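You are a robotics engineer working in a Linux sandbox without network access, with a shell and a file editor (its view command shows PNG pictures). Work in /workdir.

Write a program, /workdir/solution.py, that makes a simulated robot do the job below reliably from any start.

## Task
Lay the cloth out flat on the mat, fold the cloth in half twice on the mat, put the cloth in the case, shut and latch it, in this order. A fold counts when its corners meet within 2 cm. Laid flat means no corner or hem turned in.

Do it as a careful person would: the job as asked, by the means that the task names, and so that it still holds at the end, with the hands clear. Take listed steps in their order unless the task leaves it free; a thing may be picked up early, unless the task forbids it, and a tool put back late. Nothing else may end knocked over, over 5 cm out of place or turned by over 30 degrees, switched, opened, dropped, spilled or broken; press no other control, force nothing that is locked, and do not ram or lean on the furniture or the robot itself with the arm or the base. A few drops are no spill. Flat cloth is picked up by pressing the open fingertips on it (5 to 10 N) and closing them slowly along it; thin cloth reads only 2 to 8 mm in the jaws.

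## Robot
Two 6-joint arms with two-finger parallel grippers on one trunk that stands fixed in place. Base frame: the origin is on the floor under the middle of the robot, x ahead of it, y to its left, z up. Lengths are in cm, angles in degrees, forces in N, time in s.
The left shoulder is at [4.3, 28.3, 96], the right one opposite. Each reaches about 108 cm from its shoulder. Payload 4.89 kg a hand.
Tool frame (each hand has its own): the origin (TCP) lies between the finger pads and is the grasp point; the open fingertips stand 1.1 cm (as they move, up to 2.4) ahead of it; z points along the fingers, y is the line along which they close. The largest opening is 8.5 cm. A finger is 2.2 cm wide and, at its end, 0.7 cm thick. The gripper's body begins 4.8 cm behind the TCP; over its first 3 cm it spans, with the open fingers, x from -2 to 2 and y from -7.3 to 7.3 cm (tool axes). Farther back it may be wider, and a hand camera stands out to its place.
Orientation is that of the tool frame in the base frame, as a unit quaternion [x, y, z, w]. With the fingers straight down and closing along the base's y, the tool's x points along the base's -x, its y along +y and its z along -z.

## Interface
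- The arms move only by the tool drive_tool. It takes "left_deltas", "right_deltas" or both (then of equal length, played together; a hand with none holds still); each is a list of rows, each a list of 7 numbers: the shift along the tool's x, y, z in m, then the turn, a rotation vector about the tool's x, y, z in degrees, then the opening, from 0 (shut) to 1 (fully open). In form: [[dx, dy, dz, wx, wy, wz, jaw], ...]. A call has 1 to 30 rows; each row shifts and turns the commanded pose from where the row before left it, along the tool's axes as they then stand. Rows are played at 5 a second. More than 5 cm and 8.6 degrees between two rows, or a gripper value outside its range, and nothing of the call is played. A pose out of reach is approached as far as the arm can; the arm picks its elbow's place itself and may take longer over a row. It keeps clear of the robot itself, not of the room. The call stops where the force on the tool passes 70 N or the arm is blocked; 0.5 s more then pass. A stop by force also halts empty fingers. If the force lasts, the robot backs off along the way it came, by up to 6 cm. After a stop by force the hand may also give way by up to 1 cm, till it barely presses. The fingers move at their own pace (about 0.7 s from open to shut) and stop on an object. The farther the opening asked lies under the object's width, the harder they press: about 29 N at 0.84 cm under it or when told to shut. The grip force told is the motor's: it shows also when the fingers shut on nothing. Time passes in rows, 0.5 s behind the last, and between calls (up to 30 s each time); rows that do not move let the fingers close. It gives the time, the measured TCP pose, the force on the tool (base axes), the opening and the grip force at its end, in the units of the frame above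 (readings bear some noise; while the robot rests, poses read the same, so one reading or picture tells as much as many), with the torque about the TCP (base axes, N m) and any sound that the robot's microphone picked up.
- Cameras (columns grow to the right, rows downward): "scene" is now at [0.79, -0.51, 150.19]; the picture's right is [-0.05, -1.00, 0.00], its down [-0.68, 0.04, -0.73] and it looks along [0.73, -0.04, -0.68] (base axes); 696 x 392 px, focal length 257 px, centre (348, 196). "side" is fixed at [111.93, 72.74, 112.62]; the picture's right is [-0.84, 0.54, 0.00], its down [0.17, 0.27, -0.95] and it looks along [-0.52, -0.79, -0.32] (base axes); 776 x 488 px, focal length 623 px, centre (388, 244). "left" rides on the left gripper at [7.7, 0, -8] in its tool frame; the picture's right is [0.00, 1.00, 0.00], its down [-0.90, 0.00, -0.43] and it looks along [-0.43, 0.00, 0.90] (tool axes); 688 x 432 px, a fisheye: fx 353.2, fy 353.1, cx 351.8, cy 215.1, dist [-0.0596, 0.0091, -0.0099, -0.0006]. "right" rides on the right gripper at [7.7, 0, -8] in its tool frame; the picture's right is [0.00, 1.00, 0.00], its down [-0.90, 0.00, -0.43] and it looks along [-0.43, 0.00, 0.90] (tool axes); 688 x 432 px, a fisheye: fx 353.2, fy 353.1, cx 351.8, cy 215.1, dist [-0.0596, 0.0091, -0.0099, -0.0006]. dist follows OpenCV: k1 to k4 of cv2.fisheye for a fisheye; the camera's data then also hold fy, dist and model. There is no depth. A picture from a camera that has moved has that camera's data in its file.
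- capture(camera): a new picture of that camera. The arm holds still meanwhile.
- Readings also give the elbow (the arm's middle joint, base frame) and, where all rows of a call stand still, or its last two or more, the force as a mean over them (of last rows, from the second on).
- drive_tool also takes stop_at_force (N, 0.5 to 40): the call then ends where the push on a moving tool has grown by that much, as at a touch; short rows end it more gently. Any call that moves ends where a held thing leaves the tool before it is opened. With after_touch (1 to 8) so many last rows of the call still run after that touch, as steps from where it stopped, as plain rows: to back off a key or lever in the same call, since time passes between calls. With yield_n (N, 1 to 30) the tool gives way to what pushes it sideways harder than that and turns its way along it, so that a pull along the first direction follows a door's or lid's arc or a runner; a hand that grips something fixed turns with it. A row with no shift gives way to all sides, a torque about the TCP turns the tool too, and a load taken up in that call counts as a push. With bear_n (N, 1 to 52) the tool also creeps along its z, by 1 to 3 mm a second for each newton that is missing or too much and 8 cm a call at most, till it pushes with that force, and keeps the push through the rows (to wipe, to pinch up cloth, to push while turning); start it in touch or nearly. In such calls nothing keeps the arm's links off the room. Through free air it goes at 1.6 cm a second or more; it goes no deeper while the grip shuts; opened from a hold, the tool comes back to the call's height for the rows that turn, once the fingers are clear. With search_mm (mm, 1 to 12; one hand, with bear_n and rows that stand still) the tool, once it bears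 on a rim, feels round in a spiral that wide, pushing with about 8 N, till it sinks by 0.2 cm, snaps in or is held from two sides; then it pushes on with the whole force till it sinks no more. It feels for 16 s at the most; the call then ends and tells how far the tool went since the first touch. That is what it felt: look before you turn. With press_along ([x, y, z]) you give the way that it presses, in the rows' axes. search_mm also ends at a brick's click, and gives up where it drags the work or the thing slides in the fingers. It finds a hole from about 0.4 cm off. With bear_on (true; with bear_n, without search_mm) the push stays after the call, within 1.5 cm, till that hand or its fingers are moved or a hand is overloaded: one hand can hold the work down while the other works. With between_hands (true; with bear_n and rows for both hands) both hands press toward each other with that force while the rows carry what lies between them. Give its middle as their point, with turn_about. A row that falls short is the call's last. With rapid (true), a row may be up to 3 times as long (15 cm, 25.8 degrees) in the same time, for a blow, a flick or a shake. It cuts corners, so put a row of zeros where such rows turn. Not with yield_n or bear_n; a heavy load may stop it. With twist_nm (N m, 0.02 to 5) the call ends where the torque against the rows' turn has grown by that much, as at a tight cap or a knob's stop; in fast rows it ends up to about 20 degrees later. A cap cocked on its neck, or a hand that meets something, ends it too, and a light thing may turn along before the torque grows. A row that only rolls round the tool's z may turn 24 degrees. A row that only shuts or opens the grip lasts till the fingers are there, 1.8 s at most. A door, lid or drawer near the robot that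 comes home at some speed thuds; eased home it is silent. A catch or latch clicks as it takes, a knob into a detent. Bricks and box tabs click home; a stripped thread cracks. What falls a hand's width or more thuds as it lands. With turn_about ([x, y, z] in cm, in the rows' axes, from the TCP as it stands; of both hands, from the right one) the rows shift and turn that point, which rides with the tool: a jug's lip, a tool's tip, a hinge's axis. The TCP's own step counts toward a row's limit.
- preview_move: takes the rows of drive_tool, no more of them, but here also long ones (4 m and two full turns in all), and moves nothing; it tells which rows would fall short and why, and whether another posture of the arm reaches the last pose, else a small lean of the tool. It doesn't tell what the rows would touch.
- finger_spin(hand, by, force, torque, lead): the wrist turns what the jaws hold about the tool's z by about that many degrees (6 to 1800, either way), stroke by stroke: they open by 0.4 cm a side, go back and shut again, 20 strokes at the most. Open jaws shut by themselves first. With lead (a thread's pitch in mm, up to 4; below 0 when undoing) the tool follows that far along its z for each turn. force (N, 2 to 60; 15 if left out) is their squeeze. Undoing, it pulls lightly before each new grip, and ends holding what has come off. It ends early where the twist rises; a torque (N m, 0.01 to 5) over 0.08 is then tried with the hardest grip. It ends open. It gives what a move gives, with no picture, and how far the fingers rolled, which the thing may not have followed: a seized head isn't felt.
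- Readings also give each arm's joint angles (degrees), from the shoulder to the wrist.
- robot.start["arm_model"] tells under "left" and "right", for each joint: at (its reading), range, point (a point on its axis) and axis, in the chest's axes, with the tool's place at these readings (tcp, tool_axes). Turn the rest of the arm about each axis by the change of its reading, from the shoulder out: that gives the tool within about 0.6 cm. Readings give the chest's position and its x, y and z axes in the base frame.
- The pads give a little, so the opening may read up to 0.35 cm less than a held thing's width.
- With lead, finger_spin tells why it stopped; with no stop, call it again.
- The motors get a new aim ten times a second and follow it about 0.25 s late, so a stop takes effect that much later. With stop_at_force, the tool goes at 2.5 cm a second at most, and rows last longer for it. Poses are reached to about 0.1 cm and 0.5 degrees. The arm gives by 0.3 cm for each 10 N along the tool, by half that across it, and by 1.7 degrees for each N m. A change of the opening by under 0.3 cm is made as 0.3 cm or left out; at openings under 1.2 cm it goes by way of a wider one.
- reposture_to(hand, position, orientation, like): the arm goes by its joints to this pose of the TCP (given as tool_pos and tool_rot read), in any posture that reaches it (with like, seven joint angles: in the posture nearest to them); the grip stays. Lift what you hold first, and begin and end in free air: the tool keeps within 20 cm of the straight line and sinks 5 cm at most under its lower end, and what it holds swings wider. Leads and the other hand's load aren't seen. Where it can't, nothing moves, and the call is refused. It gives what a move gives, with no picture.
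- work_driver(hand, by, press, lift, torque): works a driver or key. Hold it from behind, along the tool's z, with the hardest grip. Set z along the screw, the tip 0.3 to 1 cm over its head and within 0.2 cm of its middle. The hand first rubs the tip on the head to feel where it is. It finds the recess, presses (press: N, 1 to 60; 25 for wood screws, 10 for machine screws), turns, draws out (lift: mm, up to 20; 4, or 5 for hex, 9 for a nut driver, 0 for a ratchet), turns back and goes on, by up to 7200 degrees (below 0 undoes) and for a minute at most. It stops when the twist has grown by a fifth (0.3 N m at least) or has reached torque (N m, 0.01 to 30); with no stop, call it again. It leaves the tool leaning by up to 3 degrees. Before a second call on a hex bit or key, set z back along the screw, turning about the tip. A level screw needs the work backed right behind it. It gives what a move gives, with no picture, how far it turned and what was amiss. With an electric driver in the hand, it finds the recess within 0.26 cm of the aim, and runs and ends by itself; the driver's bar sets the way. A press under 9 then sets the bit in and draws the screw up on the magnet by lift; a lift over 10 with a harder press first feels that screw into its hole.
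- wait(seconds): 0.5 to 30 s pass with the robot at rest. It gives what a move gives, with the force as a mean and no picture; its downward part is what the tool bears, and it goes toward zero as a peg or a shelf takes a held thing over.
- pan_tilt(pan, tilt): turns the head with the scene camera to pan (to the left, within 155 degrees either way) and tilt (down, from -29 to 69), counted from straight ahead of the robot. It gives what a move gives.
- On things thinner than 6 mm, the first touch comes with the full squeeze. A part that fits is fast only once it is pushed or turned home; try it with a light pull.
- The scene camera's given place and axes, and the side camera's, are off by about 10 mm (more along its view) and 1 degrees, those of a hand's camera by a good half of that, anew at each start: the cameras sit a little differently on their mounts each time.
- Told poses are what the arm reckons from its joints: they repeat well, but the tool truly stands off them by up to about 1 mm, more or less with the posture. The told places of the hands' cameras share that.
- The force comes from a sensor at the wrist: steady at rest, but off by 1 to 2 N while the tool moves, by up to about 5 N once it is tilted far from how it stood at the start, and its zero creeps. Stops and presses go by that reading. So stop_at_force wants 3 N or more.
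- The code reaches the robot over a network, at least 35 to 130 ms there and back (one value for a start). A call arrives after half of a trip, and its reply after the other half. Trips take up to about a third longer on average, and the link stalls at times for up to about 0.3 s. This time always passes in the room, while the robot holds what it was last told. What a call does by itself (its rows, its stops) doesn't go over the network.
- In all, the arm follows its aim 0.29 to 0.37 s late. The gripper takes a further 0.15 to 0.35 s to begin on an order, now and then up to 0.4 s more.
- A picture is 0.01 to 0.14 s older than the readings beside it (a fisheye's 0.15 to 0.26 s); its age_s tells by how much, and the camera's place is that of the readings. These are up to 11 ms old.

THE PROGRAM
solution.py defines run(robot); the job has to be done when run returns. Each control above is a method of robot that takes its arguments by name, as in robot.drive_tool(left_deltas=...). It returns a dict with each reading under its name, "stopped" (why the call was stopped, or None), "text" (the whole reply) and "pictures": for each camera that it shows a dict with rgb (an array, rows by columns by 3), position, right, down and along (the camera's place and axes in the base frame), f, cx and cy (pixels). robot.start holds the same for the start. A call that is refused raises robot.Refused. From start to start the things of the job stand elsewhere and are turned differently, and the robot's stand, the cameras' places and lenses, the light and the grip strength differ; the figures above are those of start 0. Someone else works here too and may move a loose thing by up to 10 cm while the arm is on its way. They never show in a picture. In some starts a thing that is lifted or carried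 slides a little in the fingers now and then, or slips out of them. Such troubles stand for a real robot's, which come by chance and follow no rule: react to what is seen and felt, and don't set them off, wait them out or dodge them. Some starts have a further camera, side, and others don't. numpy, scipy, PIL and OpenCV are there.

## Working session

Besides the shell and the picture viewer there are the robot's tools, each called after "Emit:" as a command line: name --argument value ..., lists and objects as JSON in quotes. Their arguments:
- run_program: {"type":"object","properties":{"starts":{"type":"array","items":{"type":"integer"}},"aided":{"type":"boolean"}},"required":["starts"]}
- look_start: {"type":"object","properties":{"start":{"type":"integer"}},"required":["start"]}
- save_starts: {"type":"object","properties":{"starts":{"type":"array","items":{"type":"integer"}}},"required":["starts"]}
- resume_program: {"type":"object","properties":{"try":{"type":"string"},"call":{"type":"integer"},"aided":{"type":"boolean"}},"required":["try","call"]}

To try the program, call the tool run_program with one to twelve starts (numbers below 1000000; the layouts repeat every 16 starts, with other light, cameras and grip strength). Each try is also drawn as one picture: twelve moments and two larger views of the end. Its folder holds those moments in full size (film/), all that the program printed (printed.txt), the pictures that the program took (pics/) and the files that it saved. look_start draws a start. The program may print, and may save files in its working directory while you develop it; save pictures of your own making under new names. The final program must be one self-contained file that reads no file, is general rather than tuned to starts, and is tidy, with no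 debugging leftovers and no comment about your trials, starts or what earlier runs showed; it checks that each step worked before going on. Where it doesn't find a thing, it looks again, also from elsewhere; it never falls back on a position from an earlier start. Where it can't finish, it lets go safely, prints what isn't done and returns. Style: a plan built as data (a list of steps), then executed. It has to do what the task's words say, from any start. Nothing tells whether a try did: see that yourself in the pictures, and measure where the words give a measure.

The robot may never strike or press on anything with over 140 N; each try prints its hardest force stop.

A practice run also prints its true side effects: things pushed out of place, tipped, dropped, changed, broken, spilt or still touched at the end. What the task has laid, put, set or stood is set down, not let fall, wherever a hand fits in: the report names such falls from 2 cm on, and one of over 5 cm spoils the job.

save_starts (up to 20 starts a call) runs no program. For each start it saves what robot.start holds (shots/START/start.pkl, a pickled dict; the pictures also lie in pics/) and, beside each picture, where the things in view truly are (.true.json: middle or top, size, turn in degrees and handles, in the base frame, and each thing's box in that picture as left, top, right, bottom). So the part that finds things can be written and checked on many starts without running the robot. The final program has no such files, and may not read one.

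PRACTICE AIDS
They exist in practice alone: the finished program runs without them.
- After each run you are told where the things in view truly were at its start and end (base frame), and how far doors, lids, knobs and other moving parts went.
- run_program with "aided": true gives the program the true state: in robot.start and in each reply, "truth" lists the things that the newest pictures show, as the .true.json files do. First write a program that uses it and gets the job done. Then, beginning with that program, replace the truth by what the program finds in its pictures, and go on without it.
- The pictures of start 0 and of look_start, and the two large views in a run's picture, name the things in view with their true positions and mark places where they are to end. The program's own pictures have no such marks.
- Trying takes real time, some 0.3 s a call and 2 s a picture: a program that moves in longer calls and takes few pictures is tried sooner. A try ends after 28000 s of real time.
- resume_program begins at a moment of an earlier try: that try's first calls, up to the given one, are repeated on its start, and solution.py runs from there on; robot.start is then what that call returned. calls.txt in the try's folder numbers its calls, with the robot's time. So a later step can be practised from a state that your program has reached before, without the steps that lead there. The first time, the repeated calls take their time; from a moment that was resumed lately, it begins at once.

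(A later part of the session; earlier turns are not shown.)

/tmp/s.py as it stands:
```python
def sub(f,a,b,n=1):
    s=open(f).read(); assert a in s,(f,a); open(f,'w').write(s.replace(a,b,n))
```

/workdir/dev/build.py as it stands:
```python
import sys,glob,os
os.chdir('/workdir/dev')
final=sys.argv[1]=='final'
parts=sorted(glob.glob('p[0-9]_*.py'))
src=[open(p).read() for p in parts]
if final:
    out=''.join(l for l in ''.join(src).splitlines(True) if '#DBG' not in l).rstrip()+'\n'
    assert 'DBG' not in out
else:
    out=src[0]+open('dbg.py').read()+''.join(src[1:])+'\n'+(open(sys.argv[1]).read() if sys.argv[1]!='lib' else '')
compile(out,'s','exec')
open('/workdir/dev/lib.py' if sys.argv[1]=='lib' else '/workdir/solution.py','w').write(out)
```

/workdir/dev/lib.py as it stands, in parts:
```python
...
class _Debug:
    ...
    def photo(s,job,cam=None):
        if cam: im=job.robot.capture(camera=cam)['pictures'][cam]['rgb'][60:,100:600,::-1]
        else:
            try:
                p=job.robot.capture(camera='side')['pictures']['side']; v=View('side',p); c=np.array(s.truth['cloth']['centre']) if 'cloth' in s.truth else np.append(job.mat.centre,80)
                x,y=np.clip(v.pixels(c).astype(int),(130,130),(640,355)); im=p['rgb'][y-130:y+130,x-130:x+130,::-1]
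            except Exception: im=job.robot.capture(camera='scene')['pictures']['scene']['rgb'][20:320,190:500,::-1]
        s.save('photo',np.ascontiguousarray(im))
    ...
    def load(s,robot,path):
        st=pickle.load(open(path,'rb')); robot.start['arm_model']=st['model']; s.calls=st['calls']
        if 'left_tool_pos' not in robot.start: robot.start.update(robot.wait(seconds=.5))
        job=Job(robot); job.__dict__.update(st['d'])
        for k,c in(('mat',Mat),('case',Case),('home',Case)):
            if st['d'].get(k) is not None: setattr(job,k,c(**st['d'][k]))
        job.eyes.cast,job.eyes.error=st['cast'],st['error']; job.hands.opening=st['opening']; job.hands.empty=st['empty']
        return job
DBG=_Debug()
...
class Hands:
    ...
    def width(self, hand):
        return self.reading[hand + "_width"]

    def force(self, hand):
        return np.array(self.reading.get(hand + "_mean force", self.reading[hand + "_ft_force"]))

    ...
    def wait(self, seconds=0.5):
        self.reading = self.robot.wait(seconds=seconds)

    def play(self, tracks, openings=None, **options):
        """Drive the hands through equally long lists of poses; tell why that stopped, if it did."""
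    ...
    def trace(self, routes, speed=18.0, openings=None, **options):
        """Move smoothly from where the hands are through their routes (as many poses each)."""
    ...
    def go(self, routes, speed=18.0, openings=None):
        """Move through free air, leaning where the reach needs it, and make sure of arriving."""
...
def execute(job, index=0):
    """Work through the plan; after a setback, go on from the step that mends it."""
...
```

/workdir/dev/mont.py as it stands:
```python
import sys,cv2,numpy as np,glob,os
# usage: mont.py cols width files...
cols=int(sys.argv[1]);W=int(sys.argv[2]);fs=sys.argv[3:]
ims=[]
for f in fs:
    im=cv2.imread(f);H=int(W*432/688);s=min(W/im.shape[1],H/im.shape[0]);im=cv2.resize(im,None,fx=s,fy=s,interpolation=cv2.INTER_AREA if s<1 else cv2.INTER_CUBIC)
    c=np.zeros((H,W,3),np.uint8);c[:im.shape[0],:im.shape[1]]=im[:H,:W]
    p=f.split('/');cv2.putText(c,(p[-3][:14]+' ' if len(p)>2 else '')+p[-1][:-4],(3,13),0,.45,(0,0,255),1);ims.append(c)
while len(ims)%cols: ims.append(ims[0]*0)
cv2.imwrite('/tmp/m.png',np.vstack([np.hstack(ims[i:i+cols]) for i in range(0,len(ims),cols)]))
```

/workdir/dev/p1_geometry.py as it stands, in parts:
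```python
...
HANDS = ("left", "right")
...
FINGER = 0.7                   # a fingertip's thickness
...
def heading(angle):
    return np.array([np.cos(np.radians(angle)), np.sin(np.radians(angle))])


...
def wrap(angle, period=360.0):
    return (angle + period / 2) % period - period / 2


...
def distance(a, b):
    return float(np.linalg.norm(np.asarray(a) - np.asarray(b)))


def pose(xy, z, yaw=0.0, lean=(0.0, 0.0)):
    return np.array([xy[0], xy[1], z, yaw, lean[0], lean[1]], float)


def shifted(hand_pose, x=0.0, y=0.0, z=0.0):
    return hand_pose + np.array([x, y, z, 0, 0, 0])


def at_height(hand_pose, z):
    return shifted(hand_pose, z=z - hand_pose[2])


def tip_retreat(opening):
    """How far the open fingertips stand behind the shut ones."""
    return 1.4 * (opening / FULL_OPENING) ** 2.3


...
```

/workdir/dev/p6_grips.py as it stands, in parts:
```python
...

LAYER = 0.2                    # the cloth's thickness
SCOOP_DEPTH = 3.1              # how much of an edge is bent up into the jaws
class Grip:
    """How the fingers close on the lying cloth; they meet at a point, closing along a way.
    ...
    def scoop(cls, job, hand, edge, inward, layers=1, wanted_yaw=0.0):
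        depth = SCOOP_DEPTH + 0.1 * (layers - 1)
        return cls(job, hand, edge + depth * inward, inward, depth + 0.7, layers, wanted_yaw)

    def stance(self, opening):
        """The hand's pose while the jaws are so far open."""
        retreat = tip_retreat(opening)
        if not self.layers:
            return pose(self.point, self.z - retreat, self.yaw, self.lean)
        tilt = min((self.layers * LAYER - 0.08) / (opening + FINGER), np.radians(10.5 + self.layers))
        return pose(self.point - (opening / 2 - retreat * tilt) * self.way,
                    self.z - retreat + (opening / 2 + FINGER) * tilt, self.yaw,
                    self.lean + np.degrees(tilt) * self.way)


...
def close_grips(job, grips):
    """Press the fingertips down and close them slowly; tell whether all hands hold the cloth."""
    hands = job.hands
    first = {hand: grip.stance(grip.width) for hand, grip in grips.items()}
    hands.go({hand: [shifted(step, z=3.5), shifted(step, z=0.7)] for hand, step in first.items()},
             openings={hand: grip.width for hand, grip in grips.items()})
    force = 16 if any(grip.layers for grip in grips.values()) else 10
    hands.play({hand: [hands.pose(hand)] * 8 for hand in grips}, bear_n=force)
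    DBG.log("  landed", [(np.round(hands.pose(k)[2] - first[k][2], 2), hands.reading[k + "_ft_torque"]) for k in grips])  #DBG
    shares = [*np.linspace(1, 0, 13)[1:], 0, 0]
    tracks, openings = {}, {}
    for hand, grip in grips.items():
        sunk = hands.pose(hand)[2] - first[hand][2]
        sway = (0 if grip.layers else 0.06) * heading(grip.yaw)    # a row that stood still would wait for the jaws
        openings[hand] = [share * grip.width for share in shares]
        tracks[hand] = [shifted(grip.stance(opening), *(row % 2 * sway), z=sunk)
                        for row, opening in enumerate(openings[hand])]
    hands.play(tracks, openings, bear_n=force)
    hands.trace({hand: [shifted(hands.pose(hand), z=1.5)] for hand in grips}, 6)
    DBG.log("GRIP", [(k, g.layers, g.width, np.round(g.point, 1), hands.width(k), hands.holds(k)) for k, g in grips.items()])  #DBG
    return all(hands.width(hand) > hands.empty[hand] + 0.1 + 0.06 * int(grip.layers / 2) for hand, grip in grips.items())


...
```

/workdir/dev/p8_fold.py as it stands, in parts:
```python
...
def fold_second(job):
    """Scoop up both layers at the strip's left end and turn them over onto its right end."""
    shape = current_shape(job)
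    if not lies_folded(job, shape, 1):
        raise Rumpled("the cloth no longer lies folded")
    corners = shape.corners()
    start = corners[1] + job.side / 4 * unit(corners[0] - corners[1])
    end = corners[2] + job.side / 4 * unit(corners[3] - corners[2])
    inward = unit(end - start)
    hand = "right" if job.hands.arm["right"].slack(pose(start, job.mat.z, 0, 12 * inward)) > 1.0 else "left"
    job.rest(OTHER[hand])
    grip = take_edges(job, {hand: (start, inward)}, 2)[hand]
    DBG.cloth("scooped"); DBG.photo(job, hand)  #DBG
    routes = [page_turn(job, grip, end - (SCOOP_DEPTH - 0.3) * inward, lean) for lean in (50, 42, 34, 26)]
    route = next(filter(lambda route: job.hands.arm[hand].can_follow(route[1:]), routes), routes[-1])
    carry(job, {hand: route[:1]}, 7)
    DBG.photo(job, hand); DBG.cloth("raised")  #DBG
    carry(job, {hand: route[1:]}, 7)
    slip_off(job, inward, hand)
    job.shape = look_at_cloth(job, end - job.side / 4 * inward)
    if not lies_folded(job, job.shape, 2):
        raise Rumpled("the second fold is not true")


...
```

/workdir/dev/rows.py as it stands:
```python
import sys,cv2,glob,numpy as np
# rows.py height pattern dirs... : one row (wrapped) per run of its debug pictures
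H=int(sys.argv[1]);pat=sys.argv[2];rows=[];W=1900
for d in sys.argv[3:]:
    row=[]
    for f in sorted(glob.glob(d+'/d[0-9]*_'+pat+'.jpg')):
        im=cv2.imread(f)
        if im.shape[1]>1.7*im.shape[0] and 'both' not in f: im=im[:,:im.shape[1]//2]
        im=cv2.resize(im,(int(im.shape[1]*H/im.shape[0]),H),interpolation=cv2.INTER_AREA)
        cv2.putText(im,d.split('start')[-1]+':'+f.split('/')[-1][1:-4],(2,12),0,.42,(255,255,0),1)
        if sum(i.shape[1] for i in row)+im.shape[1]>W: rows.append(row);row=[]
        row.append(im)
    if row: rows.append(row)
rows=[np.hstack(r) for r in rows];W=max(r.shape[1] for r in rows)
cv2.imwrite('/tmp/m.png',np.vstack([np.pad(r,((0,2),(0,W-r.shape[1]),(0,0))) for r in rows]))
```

View /tmp/m.png

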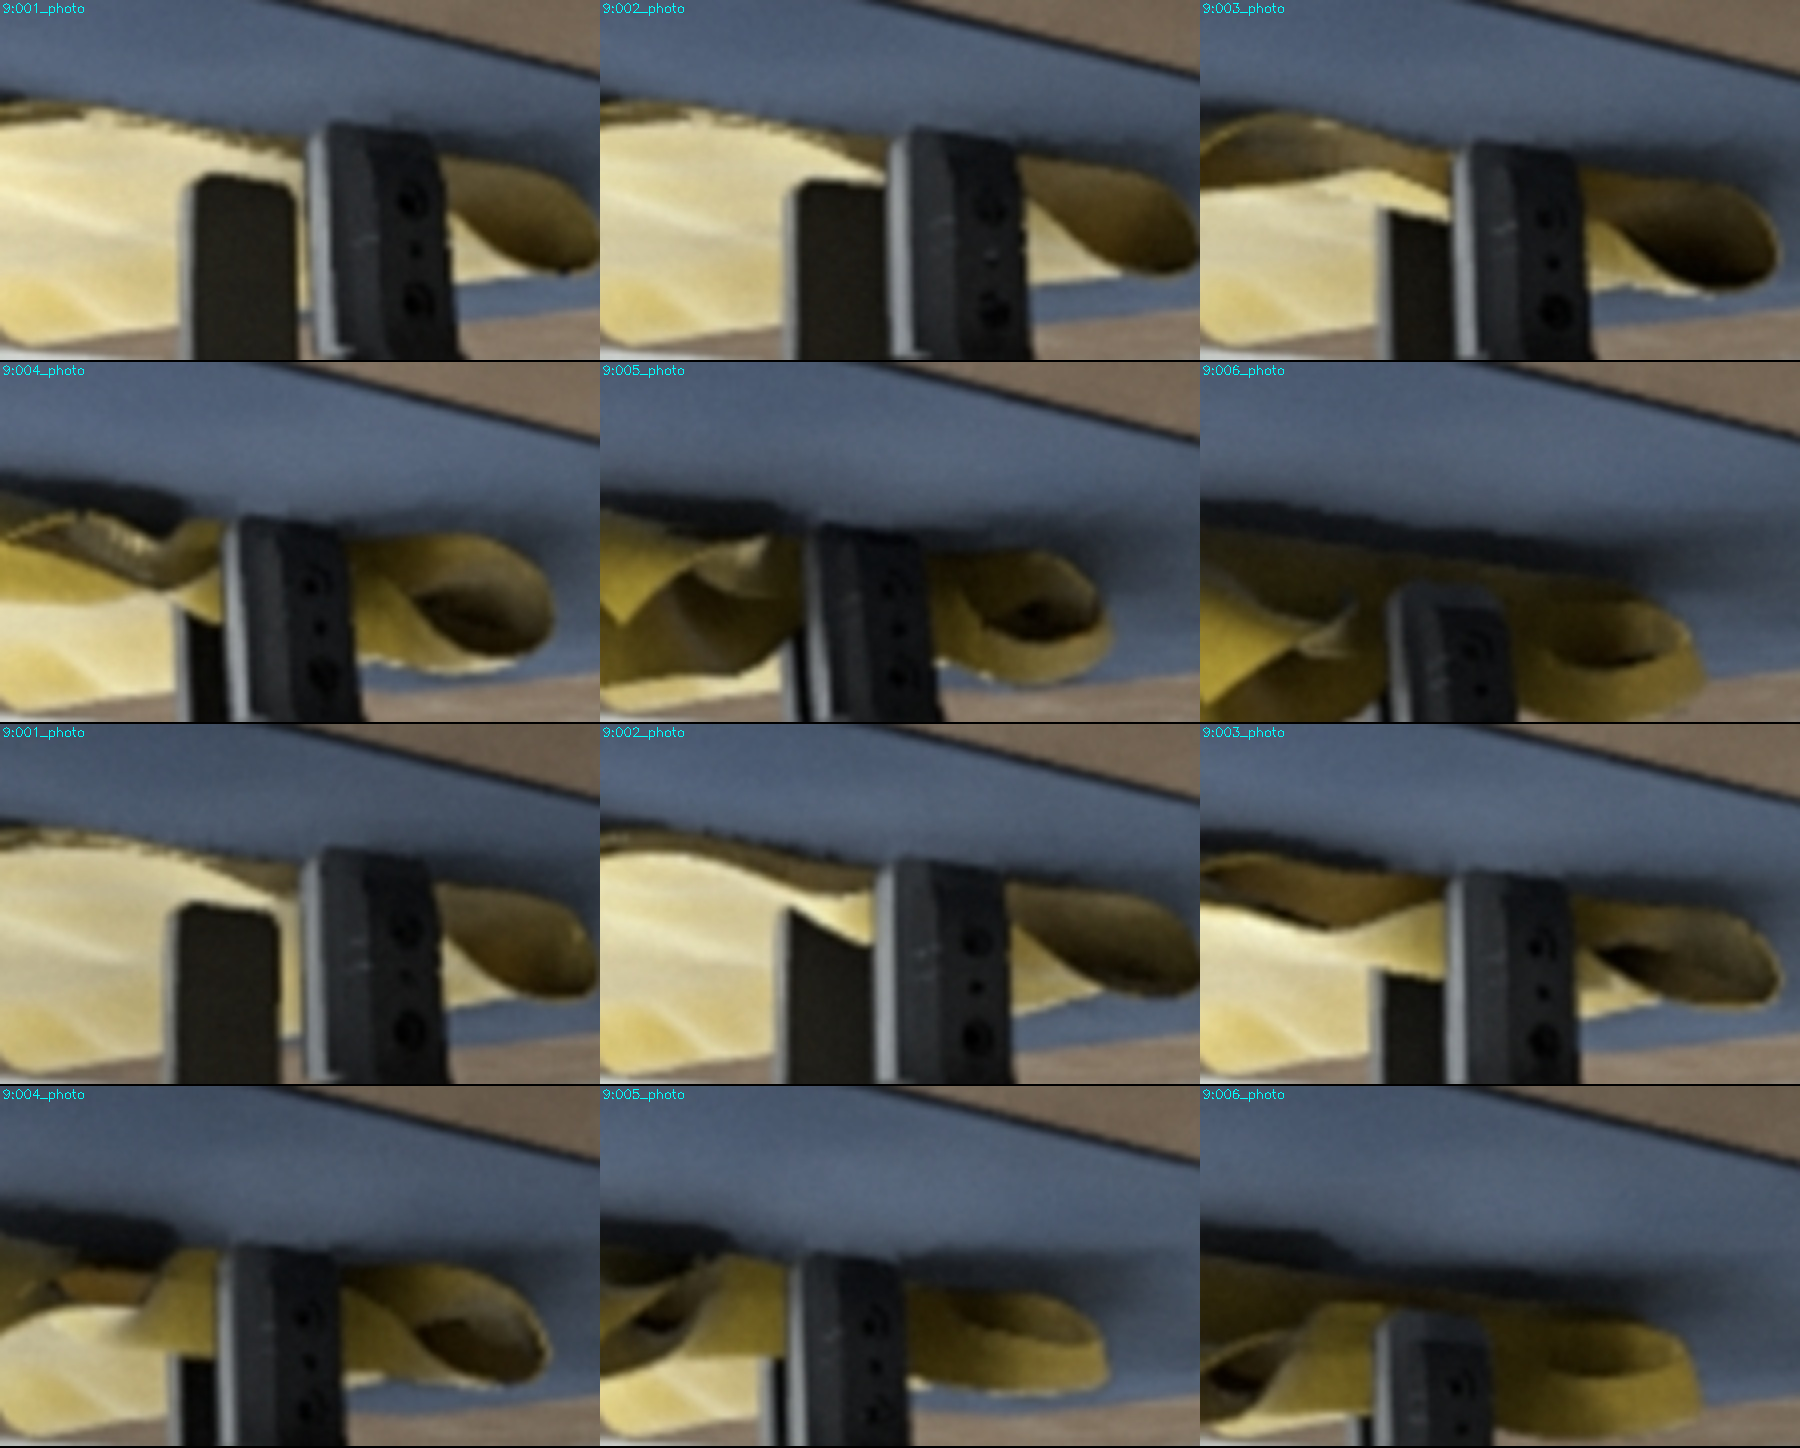

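```bash
cd /workdir/dev; cat > /tmp/a.py <<'E'
exec(open('/tmp/s.py').read())
sub('p6_grips.py','LAYER = 0.2                    # the cloth\'s thickness','LAYER = 0.11                   # the cloth\'s thickness under a fingertip')
sub('p6_grips.py','tilt = min((self.layers * LAYER - 0.08) / (opening + FINGER), np.radians(10.5 + self.layers))','tilt = min(self.layers * LAYER / (opening + FINGER), np.radians(max(4, 2 * self.layers)))')
sub('p6_grips.py','depth = SCOOP_DEPTH + 0.1 * (layers - 1)','depth = SCOOP_DEPTH + 0.5 * np.log2(layers)')
sub('p6_grips.py','''    shares = [*np.linspace(1, 0, 13)[1:], 0, 0]
''','''    rows = np.arange(23)
    asked, reached = np.maximum(1 - (rows // 2 + 1) / 10, 0), np.maximum(1 - rows / 20, 0)    # the jaws lag behind
''')
sub('p6_grips.py','''        openings[hand] = [share * grip.width for share in shares]
        tracks[hand] = [shifted(grip.stance(opening), *(row % 2 * sway), z=sunk)
                        for row, opening in enumerate(openings[hand])]
''','''        openings[hand] = asked * grip.width
        tracks[hand] = [shifted(grip.stance(reached[row] * grip.width), *(row % 2 * sway), z=sunk) for row in rows]
''')
sub('p6_grips.py','''    tracks, openings = {}, {}
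    for hand, grip in grips.items():
        sunk = hands.pose(hand)[2] - first[hand][2]
        sway = (0 if grip.layers else 0.06) * heading(grip.yaw)''','''    tracks, openings = {}, {}
    for hand, grip in grips.items():
        sunk = hands.pose(hand)[2] - first[hand][2]
        sway = (0.02 if grip.layers else 0.06) * heading(grip.yaw)''')
sub('p8_fold.py','end - (SCOOP_DEPTH - 0.3) * inward','end - (distance(grip.point, start) - 0.3) * inward')
E
python3 /tmp/a.py; cat > e35.py <<'E'


def run(robot):
    job=DBG.load(DBG.wrap(robot),'/workdir/runs/036_start9/state_3_472.pkl'); DBG.most=1; DBG.calls=508
    execute(job,4)
E
python3 build.py e35.py
```

```text
(no output)
```

Emit:
resume_program --try "047_start9" --call 508 --aided true

```text
start 9: the program ran to its end; ended at 938 s after 27 calls; force stops 0; side effects: none; picture: runs/053_start9/film.png
truly, at the start (base frame, cm): cloth middle [74.1, 30.3, 75.8], its own corners [[79.9, 36.4, 74.1], [78.1, 28.0, 74.1], [64.4, 23.9, 74.1], [77.8, 30.4, 77.0]], 24% lying open; mat top [81.0, 0.0, 74.2], turned -90.0 degrees; case top [87.2, -32.0, 74.4], turned 165.0 degrees; case lid middle [83.7, -44.7, 88.7], turned to 112.0 degrees (shut 0.0, open 112.0); case middle [87.3, -31.6, 76.9], turned 165.0 degrees; case latch middle [90.2, -21.1, 78.4], turned to 75.0 degrees (shut 0.0, open 75.0)
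truly, at the end (base frame, cm): cloth middle [73.1, -7.9, 74.7], its own corners [[68.3, -15.7, 74.3], [67.4, -15.3, 74.8], [68.2, -16.0, 74.9], [64.7, -6.8, 74.3]], 29% lying open; mat top [81.0, 0.0, 74.2], turned -90.0 degrees; case top [76.0, -45.0, 74.4], turned 180.0 degrees; case latch middle [76.0, -33.7, 78.4], turned to 75.0 degrees (shut 0.0, open 75.0); case lid middle [76.0, -58.2, 88.7], turned to 112.0 degrees (shut 0.0, open 112.0); case middle [76.0, -44.5, 76.9], turned 180.0 degrees
truly, parts that move: case lid turns from 0 (shut) to 112 (open) degrees: 112 at the start, 112 to 112 on the way, 112 at the end; case latch turns from 0 (shut) to 75 (open) degrees: 75 at the start, 75 to 75 on the way, 75 at the end
Setback in 'fold the cloth again': the second fold is not true.
```

```bash
cd /workdir; cut -c1-220 runs/053_start9/log.txt | grep -v "  view\|saved"; python3 dev/rows.py 360 '*' runs/053_start9
```

```text
[508 0s] STEP fold the cloth again
[509 896s]   drive  l [ 51.9  35.9 109.3  -0.   -0.2   0. ] w8.53 F[-0.4  0.6 -0.1] | r [ 52.1 -36.1 109.2   0.   -0.2   0.1] w8.53 F[-0.2  1.   0. ]  
[513 901s]   drive  l [ 71.6  12.3 110.   -0.    0.1   0.3] w8.53 F[-0.9  0.2 -0.2] | r [ 71.5 -13.8 110.2  -0.   -0.2   0. ] w8.53 F[-0.2  0.5 -0.2]  
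[516 901s] TRUE cloth look [[68.3, -15.7, 74.3], [67.0, -15.2, 74.6], [64.9, 10.8, 75.3], [65.3, 11.0, 75.1]] top 76.1 d01,12,23,30,02,13=[ 1.4 26.1  0.5 26.9 26.7 26.3] open 0.50
[516 901s] area 388
[516 901s] folded? 1 [ 0.4   1.68  0.17 -0.12] gaps [0.04 0.51 0.59 0.32] out 0.79
[517 905s]   drive  l [ 51.9  35.8 109.2  -0.   -0.1  -0.1] w8.53 F[-0.7 -0.2  0.3] | r [ 71.5 -13.8 110.2  -0.   -0.2   0. ] w8.53 F[-0.2  0.6 -0.4]  
[518 909s]   drive  l [ 51.9  35.8 109.2  -0.   -0.2   0. ] w8.53 F[-0.4 -0.2  0.1] | r [72.4 10.7 84.   5.4  0.7 -2.4] w7.04 F[-0.9  1.   0.4]  
[520 909s]   edge right [72.2 12.1] [ 0.01 -0.08]
[521 912s]   drive  l [ 51.9  35.8 109.2  -0.   -0.2   0. ] w8.53 F[-0.6 -0.3  0.2] | r [72.4 10.7 74.8  5.4  0.2 -2.4] w4.32 F[-0.6  0.8 -0.1]  
[522 914s]   drive {'bear_n': 16} l [ 51.9  35.8 109.2  -0.   -0.1   0. ] w8.53 F[-0.6 -0.2  0.2] | r [72.4 10.7 74.   5.4  0.3 -2. ] w4.44 F[-4.3  0.2 12.6]  
[522 914s]   landed [(np.float64(-0.01), [-0.12, -0.05, 0.04])]
[523 920s]   drive {'bear_n': 16} l [ 51.9  35.8 109.2  -0.   -0.1   0. ] w8.53 F[-0.8  0.   0.2] | r [72.5  8.9 74.2  5.3  0.2 -4. ] w0.20 F[-3.3  9.8 14.8]  
[524 921s]   drive  l [ 51.9  35.8 109.2  -0.   -0.2   0. ] w8.53 F[-0.7 -0.6  0.5] | r [72.5  8.4 74.8  5.2  0.1 -4.5] w0.20 F[-0.8  1.7 -0.2]  
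[524 921s] GRIP [('right', 2, np.float64(4.3), array([72.5,  8.5]), 0.2, True)]
[524 921s] TRUE cloth scooped [[68.3, -15.7, 74.3], [67.0, -14.9, 74.6], [67.4, 10.4, 77.2], [66.6, 8.3, 75.0]] top 77.2 d01,12,23,30,02,13=[ 1.6 25.4  3.1 24.1 26.3 23.2] open 0.46
[526 923s]   drive  l [ 51.9  35.8 109.2  -0.   -0.2   0. ] w8.53 F[-0.8 -0.5  0.3] | r [72.6  7.2 79.2  5.   0.   0. ] w0.20 F[-0.2  0.9 -0.1]  
[527 923s] TRUE cloth raised [[68.3, -15.7, 74.3], [67.0, -14.9, 74.6], [67.3, 8.6, 82.1], [66.5, 8.4, 75.0]] top 82.1 d01,12,23,30,02,13=[ 1.6 24.7  7.1 24.2 25.5 23.3] open 0.45
[528 927s]   drive  l [ 51.9  35.8 109.2  -0.   -0.2   0. ] w8.53 F[-0.3 -0.3  0.2] | r [ 74.4 -12.2  75.8   5.3  -4.4  49.8] w0.20 F[ 5.2 -3.8 -0.1]  
[529 929s]   drive  l [ 51.9  35.8 109.2  -0.   -0.2   0. ] w8.53 F[-0.2 -0.3  0.2] | r [ 74.4 -12.2  75.8   5.2  -4.3  49.8] w1.59 F[ 5.4 -3.9 -0.2]  
[530 931s]   drive  l [ 51.9  35.8 109.2  -0.   -0.2   0. ] w8.53 F[-0.2 -0.2  0.4] | r [ 74.9 -17.2  80.8   5.2  -4.3  49.8] w1.59 F[ 5.3 -4.3 -1.6]  
[531 936s]   drive  l [ 69.3   4.2 110.1  -0.   -0.2   0. ] w8.53 F[-0.8 -0.4  0.1] | r [ 69.3 -21.8 110.3   0.3  -0.2  -0.1] w8.53 F[-0.1  0.7 -0.3]  
[534 936s] TRUE cloth look [[68.3, -15.7, 74.3], [67.4, -15.3, 74.8], [68.2, -16.0, 74.9], [64.7, -6.8, 74.3]] top 76.8 d01,12,23,30,02,13=[1.1 1.1 9.9 9.6 0.7 8.9] open 0.29
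[534 936s] area 221
[534 936s] folded? 2 [1.06 1.13 1.43 2.1 ] gaps [1.94 0.42 1.52 0.09] out 1.12
[534 936s] TROUBLE the second fold is not true
[535 938s]   drive  l [ 69.3   4.3 110.1  -0.   -0.2   0. ] w8.53 F[-0.7 -0.4  0.1] | r [ 69.3 -21.8 110.2   0.3  -0.2  -0.2] w8.53 F[-0.1  0.6 -0.2]  
```

View /tmp/m.png

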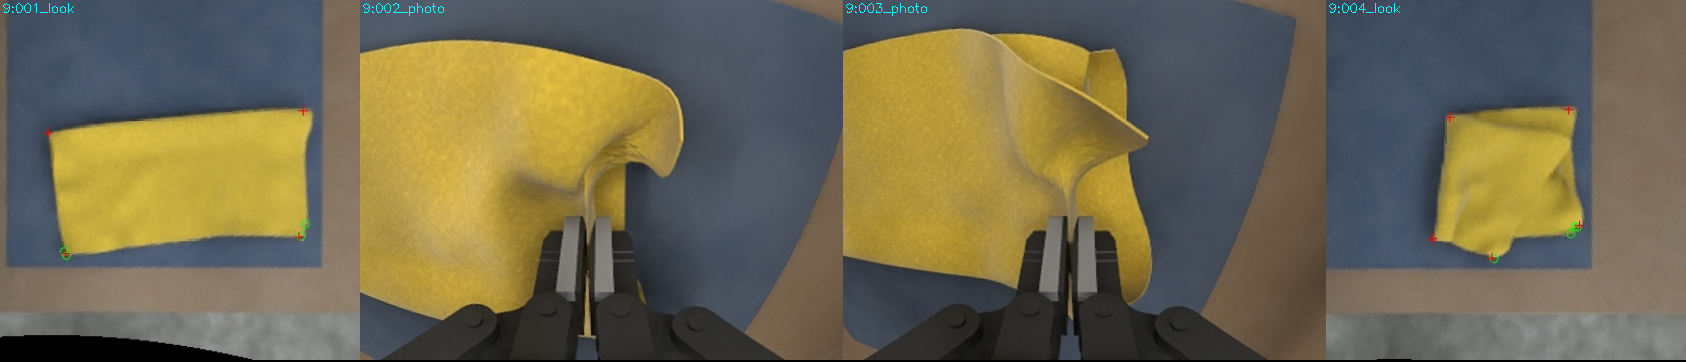

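```bash
cd /workdir/dev; cat > e37.py <<'E'


def pick():
    for i in range(99):
        try: os.close(os.open('/tmp/lock%d'%i,os.O_CREAT|os.O_EXCL)); return i
        except FileExistsError: pass
def trial(robot,step,cap,force,depth,mode,dx=0):
    job=DBG.load(DBG.wrap(robot),'/workdir/runs/036_start9/state_3_472.pkl'); DBG.calls=516; hands=job.hands; hands.opening={'left':8.5,'right':8.5}; mat=job.mat
    E={'left':(np.array([72.2,12.02])+dx*heading(5),heading(-85)),'right':(np.array([74.3,-15.1])+dx*heading(5),heading(95))}
    G={h:Grip(job,h,p+depth*u,u,depth+.7,2) for h,(p,u) in E.items()}
    def stance(g,opening):
        retreat = tip_retreat(opening); tilt = min(step / (opening + FINGER), np.radians(cap))
        return pose(g.point - (opening / 2 - retreat * tilt) * g.way, g.z - retreat + (opening / 2 + FINGER) * tilt, g.yaw, g.lean + np.degrees(tilt) * g.way)
    W=depth+.7; S={h:stance(g,W) for h,g in G.items()}
    hands.go({h:[shifted(s,z=3.5),shifted(s,z=.7)] for h,s in S.items()},25,openings=dict.fromkeys(HANDS,W))
    hands.play({h:[hands.pose(h)]*8 for h in HANDS},bear_n=force,bear_on=True)
    print([(hands.force(h),hands.reading[h+'_ft_torque']) for h in HANDS])
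    if mode=='steps':
        last=W
        for w in np.linspace(W,0,6)[[1,2,3,5]]:
            ws=[*np.linspace(last,w,3)[1:]]+[w]*3; last=w
            hands.play({h:[shifted(stance(g,o),z=hands.pose(h)[2]-stance(g,hands.opening[h])[2]) for o in ws] for h,g in G.items()},dict.fromkeys(HANDS,ws),bear_n=force,bear_on=True)
    else:
        ws=np.array([*np.linspace(W,0,13)[1:],0,0]); ar=[W,*ws[:-1]]
        hands.play({h:[shifted(stance(g,o),z=hands.pose(h)[2]-S[h][2]) for o in ar] for h,g in G.items()},dict.fromkeys(HANDS,ws),bear_n=force)
    hands.trace({h:[shifted(hands.pose(h),z=3)] for h in HANDS},6)
    for h in HANDS: DBG.photo(job,h)
    print('RESULT',[hands.width(h) for h in HANDS],DBG.truth['cloth']['own_corners'])
def run(robot):
    a=[(.2,4,28,3.6,'flow'),(.2,4,16,5.4,'flow'),(.2,4,16,3.6,'steps',-1),(.2,4,26,4.4,'steps',-2)][pick()]; print(a); trial(robot,*a)
E
rm -f /tmp/lock*; python3 build.py e37.py
```

```text
(no output)
```

Emit:
resume_program --try "050_start9" --call 516 --aided true

```text
start 9: the program ran to its end; ended at 913 s after 6 calls; force stops 0; side effects: lc cloth is still touched; picture: runs/054_start9/film.png
truly, at the start (base frame, cm): cloth middle [74.1, 30.3, 75.8], its own corners [[79.9, 36.4, 74.1], [78.1, 28.0, 74.1], [64.4, 23.9, 74.1], [77.8, 30.4, 77.0]], 24% lying open; mat top [81.0, 0.0, 74.2], turned -90.0 degrees; case top [87.2, -32.0, 74.4], turned 165.0 degrees; case lid middle [83.7, -44.7, 88.7], turned to 112.0 degrees (shut 0.0, open 112.0); case middle [87.3, -31.6, 76.9], turned 165.0 degrees; case latch middle [90.2, -21.1, 78.4], turned to 75.0 degrees (shut 0.0, open 75.0)
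truly, at the end (base frame, cm): cloth middle [73.2, -1.5, 75.1], its own corners [[69.0, -13.5, 74.3], [68.5, -14.5, 76.1], [68.3, 10.5, 75.2], [67.3, 10.6, 74.8]], 42% lying open; mat top [81.0, 0.0, 74.2], turned -90.0 degrees; case latch middle [76.0, -33.7, 78.4], turned to 75.0 degrees (shut 0.0, open 75.0); case middle [76.0, -44.5, 76.9], turned 180.0 degrees
truly, parts that move: case lid turns from 0 (shut) to 112 (open) degrees: 112 at the start, 112 to 112 on the way, 112 at the end; case latch turns from 0 (shut) to 75 (open) degrees: 75 at the start, 75 to 75 on the way, 75 at the end
(0.2, 4, 28, 3.6, 'flow')
[(array([-7.41,  2.05, 19.8 ]), [0.43, 0.21, 0.06]), (array([-5.08, -2.16, 19.64]), [-0.47, 0.23, -0.02])]
RESULT [0.2, 0.2] [[69.0, -13.5, 74.3], [68.5, -14.5, 76.1], [68.3, 10.5, 75.2], [67.3, 10.6, 74.8]]
```

Emit:
resume_program --try "050_start9" --call 516 --aided true

```text
start 9: the program ran to its end; ended at 913 s after 6 calls; force stops 0; side effects: lc cloth is still touched; picture: runs/055_start9/film.png
truly, at the start (base frame, cm): cloth middle [74.1, 30.3, 75.8], its own corners [[79.9, 36.4, 74.1], [78.1, 28.0, 74.1], [64.4, 23.9, 74.1], [77.8, 30.4, 77.0]], 24% lying open; mat top [81.0, 0.0, 74.2], turned -90.0 degrees; case top [87.2, -32.0, 74.4], turned 165.0 degrees; case lid middle [83.7, -44.7, 88.7], turned to 112.0 degrees (shut 0.0, open 112.0); case middle [87.3, -31.6, 76.9], turned 165.0 degrees; case latch middle [90.2, -21.1, 78.4], turned to 75.0 degrees (shut 0.0, open 75.0)
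truly, at the end (base frame, cm): cloth middle [72.7, -1.6, 75.7], its own corners [[68.6, -12.3, 76.2], [67.9, -12.7, 76.7], [67.1, 5.3, 79.8], [68.3, 6.9, 78.2]], 36% lying open; mat top [81.0, 0.0, 74.2], turned -90.0 degrees; case latch middle [76.0, -33.7, 78.4], turned to 75.0 degrees (shut 0.0, open 75.0); case middle [76.0, -44.5, 76.9], turned 180.0 degrees
truly, parts that move: case lid turns from 0 (shut) to 112 (open) degrees: 112 at the start, 112 to 112 on the way, 112 at the end; case latch turns from 0 (shut) to 75 (open) degrees: 75 at the start, 75 to 75 on the way, 75 at the end
(0.2, 4, 16, 5.4, 'flow')
[(array([-4.02,  1.24, 12.78]), [0.15, 0.06, 0.03]), (array([-2.89, -1.17, 12.53]), [-0.28, 0.18, -0.04])]
RESULT [0.28, 0.24] [[68.6, -12.3, 76.2], [67.9, -12.7, 76.7], [67.1, 5.3, 79.8], [68.3, 6.9, 78.2]]
```

Emit:
resume_program --try "050_start9" --call 516 --aided true

```text
start 9: the program ran to its end; ended at 915 s after 9 calls; force stops 0; side effects: lc cloth is still touched; picture: runs/056_start9/film.png
truly, at the start (base frame, cm): cloth middle [74.1, 30.3, 75.8], its own corners [[79.9, 36.4, 74.1], [78.1, 28.0, 74.1], [64.4, 23.9, 74.1], [77.8, 30.4, 77.0]], 24% lying open; mat top [81.0, 0.0, 74.2], turned -90.0 degrees; case top [87.2, -32.0, 74.4], turned 165.0 degrees; case lid middle [83.7, -44.7, 88.7], turned to 112.0 degrees (shut 0.0, open 112.0); case middle [87.3, -31.6, 76.9], turned 165.0 degrees; case latch middle [90.2, -21.1, 78.4], turned to 75.0 degrees (shut 0.0, open 75.0)
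truly, at the end (base frame, cm): cloth middle [72.7, -1.5, 75.4], its own corners [[69.9, -14.9, 74.6], [68.5, -14.4, 77.8], [65.5, 10.1, 77.9], [66.2, 10.3, 77.8]], 43% lying open; mat top [81.0, 0.0, 74.2], turned -90.0 degrees; case latch middle [76.0, -33.7, 78.4], turned to 75.0 degrees (shut 0.0, open 75.0); case middle [76.0, -44.5, 76.9], turned 180.0 degrees
truly, parts that move: case lid turns from 0 (shut) to 112 (open) degrees: 112 at the start, 112 to 112 on the way, 112 at the end; case latch turns from 0 (shut) to 75 (open) degrees: 75 at the start, 75 to 75 on the way, 75 at the end
(0.2, 4, 16, 3.6, 'steps', -1)
[(array([-3.56,  1.36, 12.26]), [0.31, 0.05, 0.0]), (array([-2.77, -1.37, 12.75]), [-0.43, 0.14, -0.02])]
RESULT [0.36, 0.2] [[69.9, -14.9, 74.6], [68.5, -14.4, 77.8], [65.5, 10.1, 77.9], [66.2, 10.3, 77.8]]
```

Emit:
resume_program --try "050_start9" --call 516 --aided true

```text
start 9: the program ran to its end; ended at 917 s after 9 calls; force stops 0; side effects: lc cloth is still touched; picture: runs/057_start9/film.png
truly, at the start (base frame, cm): cloth middle [74.1, 30.3, 75.8], its own corners [[79.9, 36.4, 74.1], [78.1, 28.0, 74.1], [64.4, 23.9, 74.1], [77.8, 30.4, 77.0]], 24% lying open; mat top [81.0, 0.0, 74.2], turned -90.0 degrees; case top [87.2, -32.0, 74.4], turned 165.0 degrees; case lid middle [83.7, -44.7, 88.7], turned to 112.0 degrees (shut 0.0, open 112.0); case middle [87.3, -31.6, 76.9], turned 165.0 degrees; case latch middle [90.2, -21.1, 78.4], turned to 75.0 degrees (shut 0.0, open 75.0)
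truly, at the end (base frame, cm): cloth middle [72.6, -1.4, 75.4], its own corners [[67.7, -11.7, 76.3], [67.7, -12.3, 77.7], [65.4, 8.6, 78.4], [67.1, 9.1, 77.5]], 38% lying open; mat top [81.0, 0.0, 74.2], turned -90.0 degrees; case latch middle [76.0, -33.7, 78.4], turned to 75.0 degrees (shut 0.0, open 75.0); case middle [76.0, -44.5, 76.9], turned 180.0 degrees
truly, parts that move: case lid turns from 0 (shut) to 112 (open) degrees: 112 at the start, 112 to 112 on the way, 112 at the end; case latch turns from 0 (shut) to 75 (open) degrees: 75 at the start, 75 to 75 on the way, 75 at the end
(0.2, 4, 26, 4.4, 'steps', -2)
[(array([-5.6 ,  2.39, 18.38]), [0.46, 0.16, 0.01]), (array([-5.13, -1.8 , 18.39]), [-0.37, 0.18, -0.01])]
RESULT [0.68, 0.28] [[67.7, -11.7, 76.3], [67.7, -12.3, 77.6], [65.4, 8.6, 78.4], [67.1, 9.1, 77.5]]
```

```bash
cd /workdir; python3 dev/mont.py 4 480 runs/05[4567]_start9/d*photo.jpg
```

```text
(no output)
```

View /tmp/m.png

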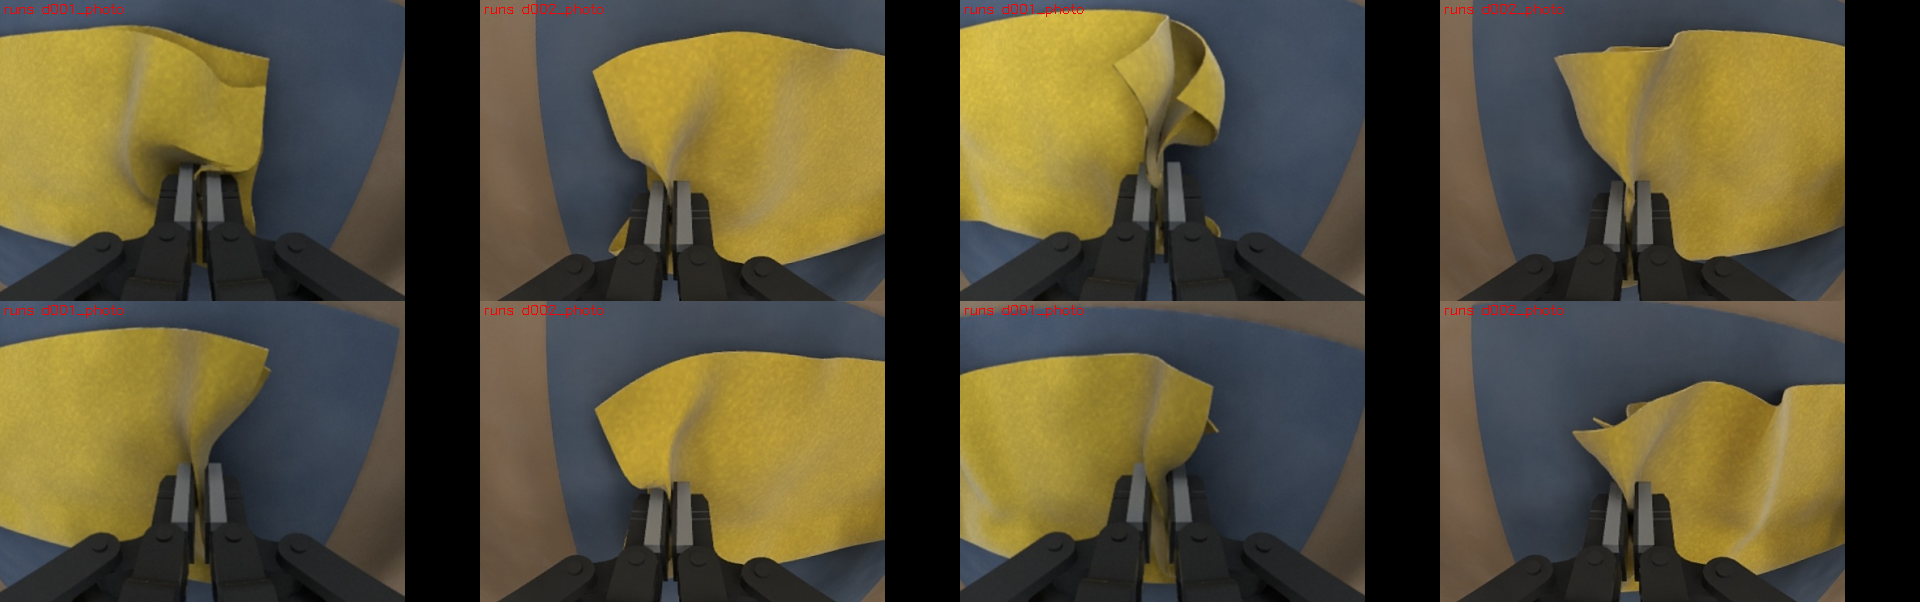

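```bash
cd /workdir/dev; cat > e38.py <<'E'


def run(robot):
    job=DBG.load(DBG.wrap(robot),'/workdir/runs/036_start9/state_3_472.pkl'); DBG.calls=516; hands=job.hands; hands.opening={'left':8.5,'right':8.5}; mat=job.mat
    def test(E,W,tilts,name):
        print(name,W)
        G={h:Grip(job,h,p+(W-.7)*u,u,W,2) for h,(p,u) in E.items()}
        def stance(g,opening,tilt):
            retreat = tip_retreat(opening); tilt=np.radians(tilt)
            return pose(g.point - (opening / 2 - retreat * tilt) * g.way, g.z - retreat + (opening / 2 + FINGER) * tilt, g.yaw, g.lean + np.degrees(tilt) * g.way)
        S={h:stance(g,W,tilts[0]) for h,g in G.items()}
        hands.go({h:[at_height(hands.pose(h),max(hands.pose(h)[2],mat.z+4)),shifted(s,z=3.5),shifted(s,z=.9)] for h,s in S.items()},25,openings=dict.fromkeys(HANDS,W))
        hands.wait(); Z={h:(hands.force(h),np.array(hands.reading[h+'_ft_torque'])) for h in HANDS}; print('zero',Z)
        hands.play({h:[hands.pose(h)]*8 for h in HANDS},bear_n=16,bear_on=True)
        for t in tilts:
            T={}
            for h,g in G.items():
                s=stance(g,W,t); T[h]=[at_height(s,hands.pose(h)[2])]*4
            hands.play(T,bear_n=16,bear_on=True)
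            out=[]
            for h,g in G.items():
                F=hands.force(h)-Z[h][0]; M=np.array(hands.reading[h+'_ft_torque'])-Z[h][1]; w=np.append(g.way,0)
                arm=-(M@np.cross([0,0,1],w)*100+2.3*(F@w))/F[2]
                out.append('%s tilt %.1f z %.2f Fz %.1f Fw %.1f arm %.2f w %.2f'%(h[0],hands.pose(h)[4:]@g.way,hands.pose(h)[2]-mat.z,F[2],F@w,arm,hands.width(h)))
            print(t,' | '.join(out))
    test({'left':(np.array([72.2,12.02]),heading(-85)),'right':(np.array([74.3,-15.1]),heading(95))},4.3,[0,1.5,3,4.5,6],'two')
    test({'left':(np.array([84.5,14.]),heading(-85)),'right':(np.array([86,-15.]),heading(95))},4.3,[-3,-1.5,0,1.5,3],'bare')
E
python3 build.py e38.py
```

```text
(no output)
```

Emit:
resume_program --try "050_start9" --call 516 --aided true

```text
start 9: the program ran to its end; ended at 931 s after 16 calls; force stops 0; side effects: none; picture: runs/058_start9/film.png
truly, at the start (base frame, cm): cloth middle [74.1, 30.3, 75.8], its own corners [[79.9, 36.4, 74.1], [78.1, 28.0, 74.1], [64.4, 23.9, 74.1], [77.8, 30.4, 77.0]], 24% lying open; mat top [81.0, 0.0, 74.2], turned -90.0 degrees; case top [87.2, -32.0, 74.4], turned 165.0 degrees; case lid middle [83.7, -44.7, 88.7], turned to 112.0 degrees (shut 0.0, open 112.0); case middle [87.3, -31.6, 76.9], turned 165.0 degrees; case latch middle [90.2, -21.1, 78.4], turned to 75.0 degrees (shut 0.0, open 75.0)
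truly, at the end (base frame, cm): cloth middle [72.8, -1.7, 74.5], its own corners [[68.3, -15.7, 74.3], [67.0, -15.4, 74.6], [65.0, 10.9, 75.5], [65.4, 11.0, 75.2]], 50% lying open; mat top [81.0, 0.0, 74.2], turned -90.0 degrees; case top [76.0, -45.0, 74.4], turned 180.0 degrees; case latch middle [76.0, -33.7, 78.4], turned to 75.0 degrees (shut 0.0, open 75.0); case middle [76.0, -44.5, 76.9], turned 180.0 degrees
truly, parts that move: case lid turns from 0 (shut) to 112 (open) degrees: 112 at the start, 112 to 112 on the way, 112 at the end; case latch turns from 0 (shut) to 75 (open) degrees: 75 at the start, 75 to 75 on the way, 75 at the end
two 4.3
zero {'left': (array([-1.11, -0.21, -0.22]), array([ 0.02, -0.17,  0.  ])), 'right': (array([-0.58,  1.1 ,  0.27]), array([-0.14, -0.11,  0.01]))}
0 l tilt 0.2 z -0.13 Fz 16.5 Fw 2.6 arm 2.28 w 4.40 | r tilt 0.3 z -0.13 Fz 16.1 Fw 2.5 arm 2.44 w 4.44
1.5 l tilt 1.4 z -0.17 Fz 15.9 Fw 2.5 arm 2.01 w 4.40 | r tilt 1.3 z -0.18 Fz 15.2 Fw 3.1 arm 2.54 w 4.44
3 l tilt 2.1 z -0.19 Fz 16.5 Fw -0.1 arm -0.90 w 4.44 | r tilt 2.0 z -0.19 Fz 15.5 Fw -0.6 arm -0.72 w 4.44
4.5 l tilt 3.9 z -0.10 Fz 16.9 Fw -3.8 arm -2.49 w 4.40 | r tilt 3.8 z -0.10 Fz 16.0 Fw -4.3 arm -2.22 w 4.44
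6 l tilt 5.7 z -0.01 Fz 16.7 Fw -4.8 arm -2.43 w 4.40 | r tilt 6.1 z 0.03 Fz 16.3 Fw -4.5 arm -1.89 w 4.40
bare 4.3
zero {'left': (array([-2.9 ,  0.03,  4.71]), array([-0.08, -0.07, -0.06])), 'right': (array([-6.98,  0.81,  9.85]), array([ 0.25, -0.09,  0.14]))}
-3 l tilt -2.5 z -0.14 Fz 11.2 Fw 6.2 arm 2.27 w 4.44 | r tilt -2.7 z -0.10 Fz 7.8 Fw 4.1 arm -0.73 w 4.08
-1.5 l tilt -1.8 z -0.17 Fz 10.9 Fw 7.1 arm 2.76 w 4.44 | r tilt -1.8 z -0.14 Fz 5.5 Fw 4.4 arm -0.53 w 4.08
0 l tilt -0.1 z -0.21 Fz 11.1 Fw 7.0 arm 1.80 w 4.04 | r tilt -0.1 z -0.20 Fz 3.7 Fw 6.5 arm -4.82 w 4.08
1.5 l tilt 0.3 z -0.20 Fz 11.1 Fw 3.5 arm -2.21 w 4.04 | r tilt 0.8 z -0.23 Fz 5.9 Fw 1.7 arm -9.98 w 4.12
3 l tilt 2.5 z -0.18 Fz 10.8 Fw -3.8 arm -3.68 w 4.04 | r tilt 2.4 z -0.14 Fz 6.8 Fw -4.9 arm -9.50 w 4.08
```

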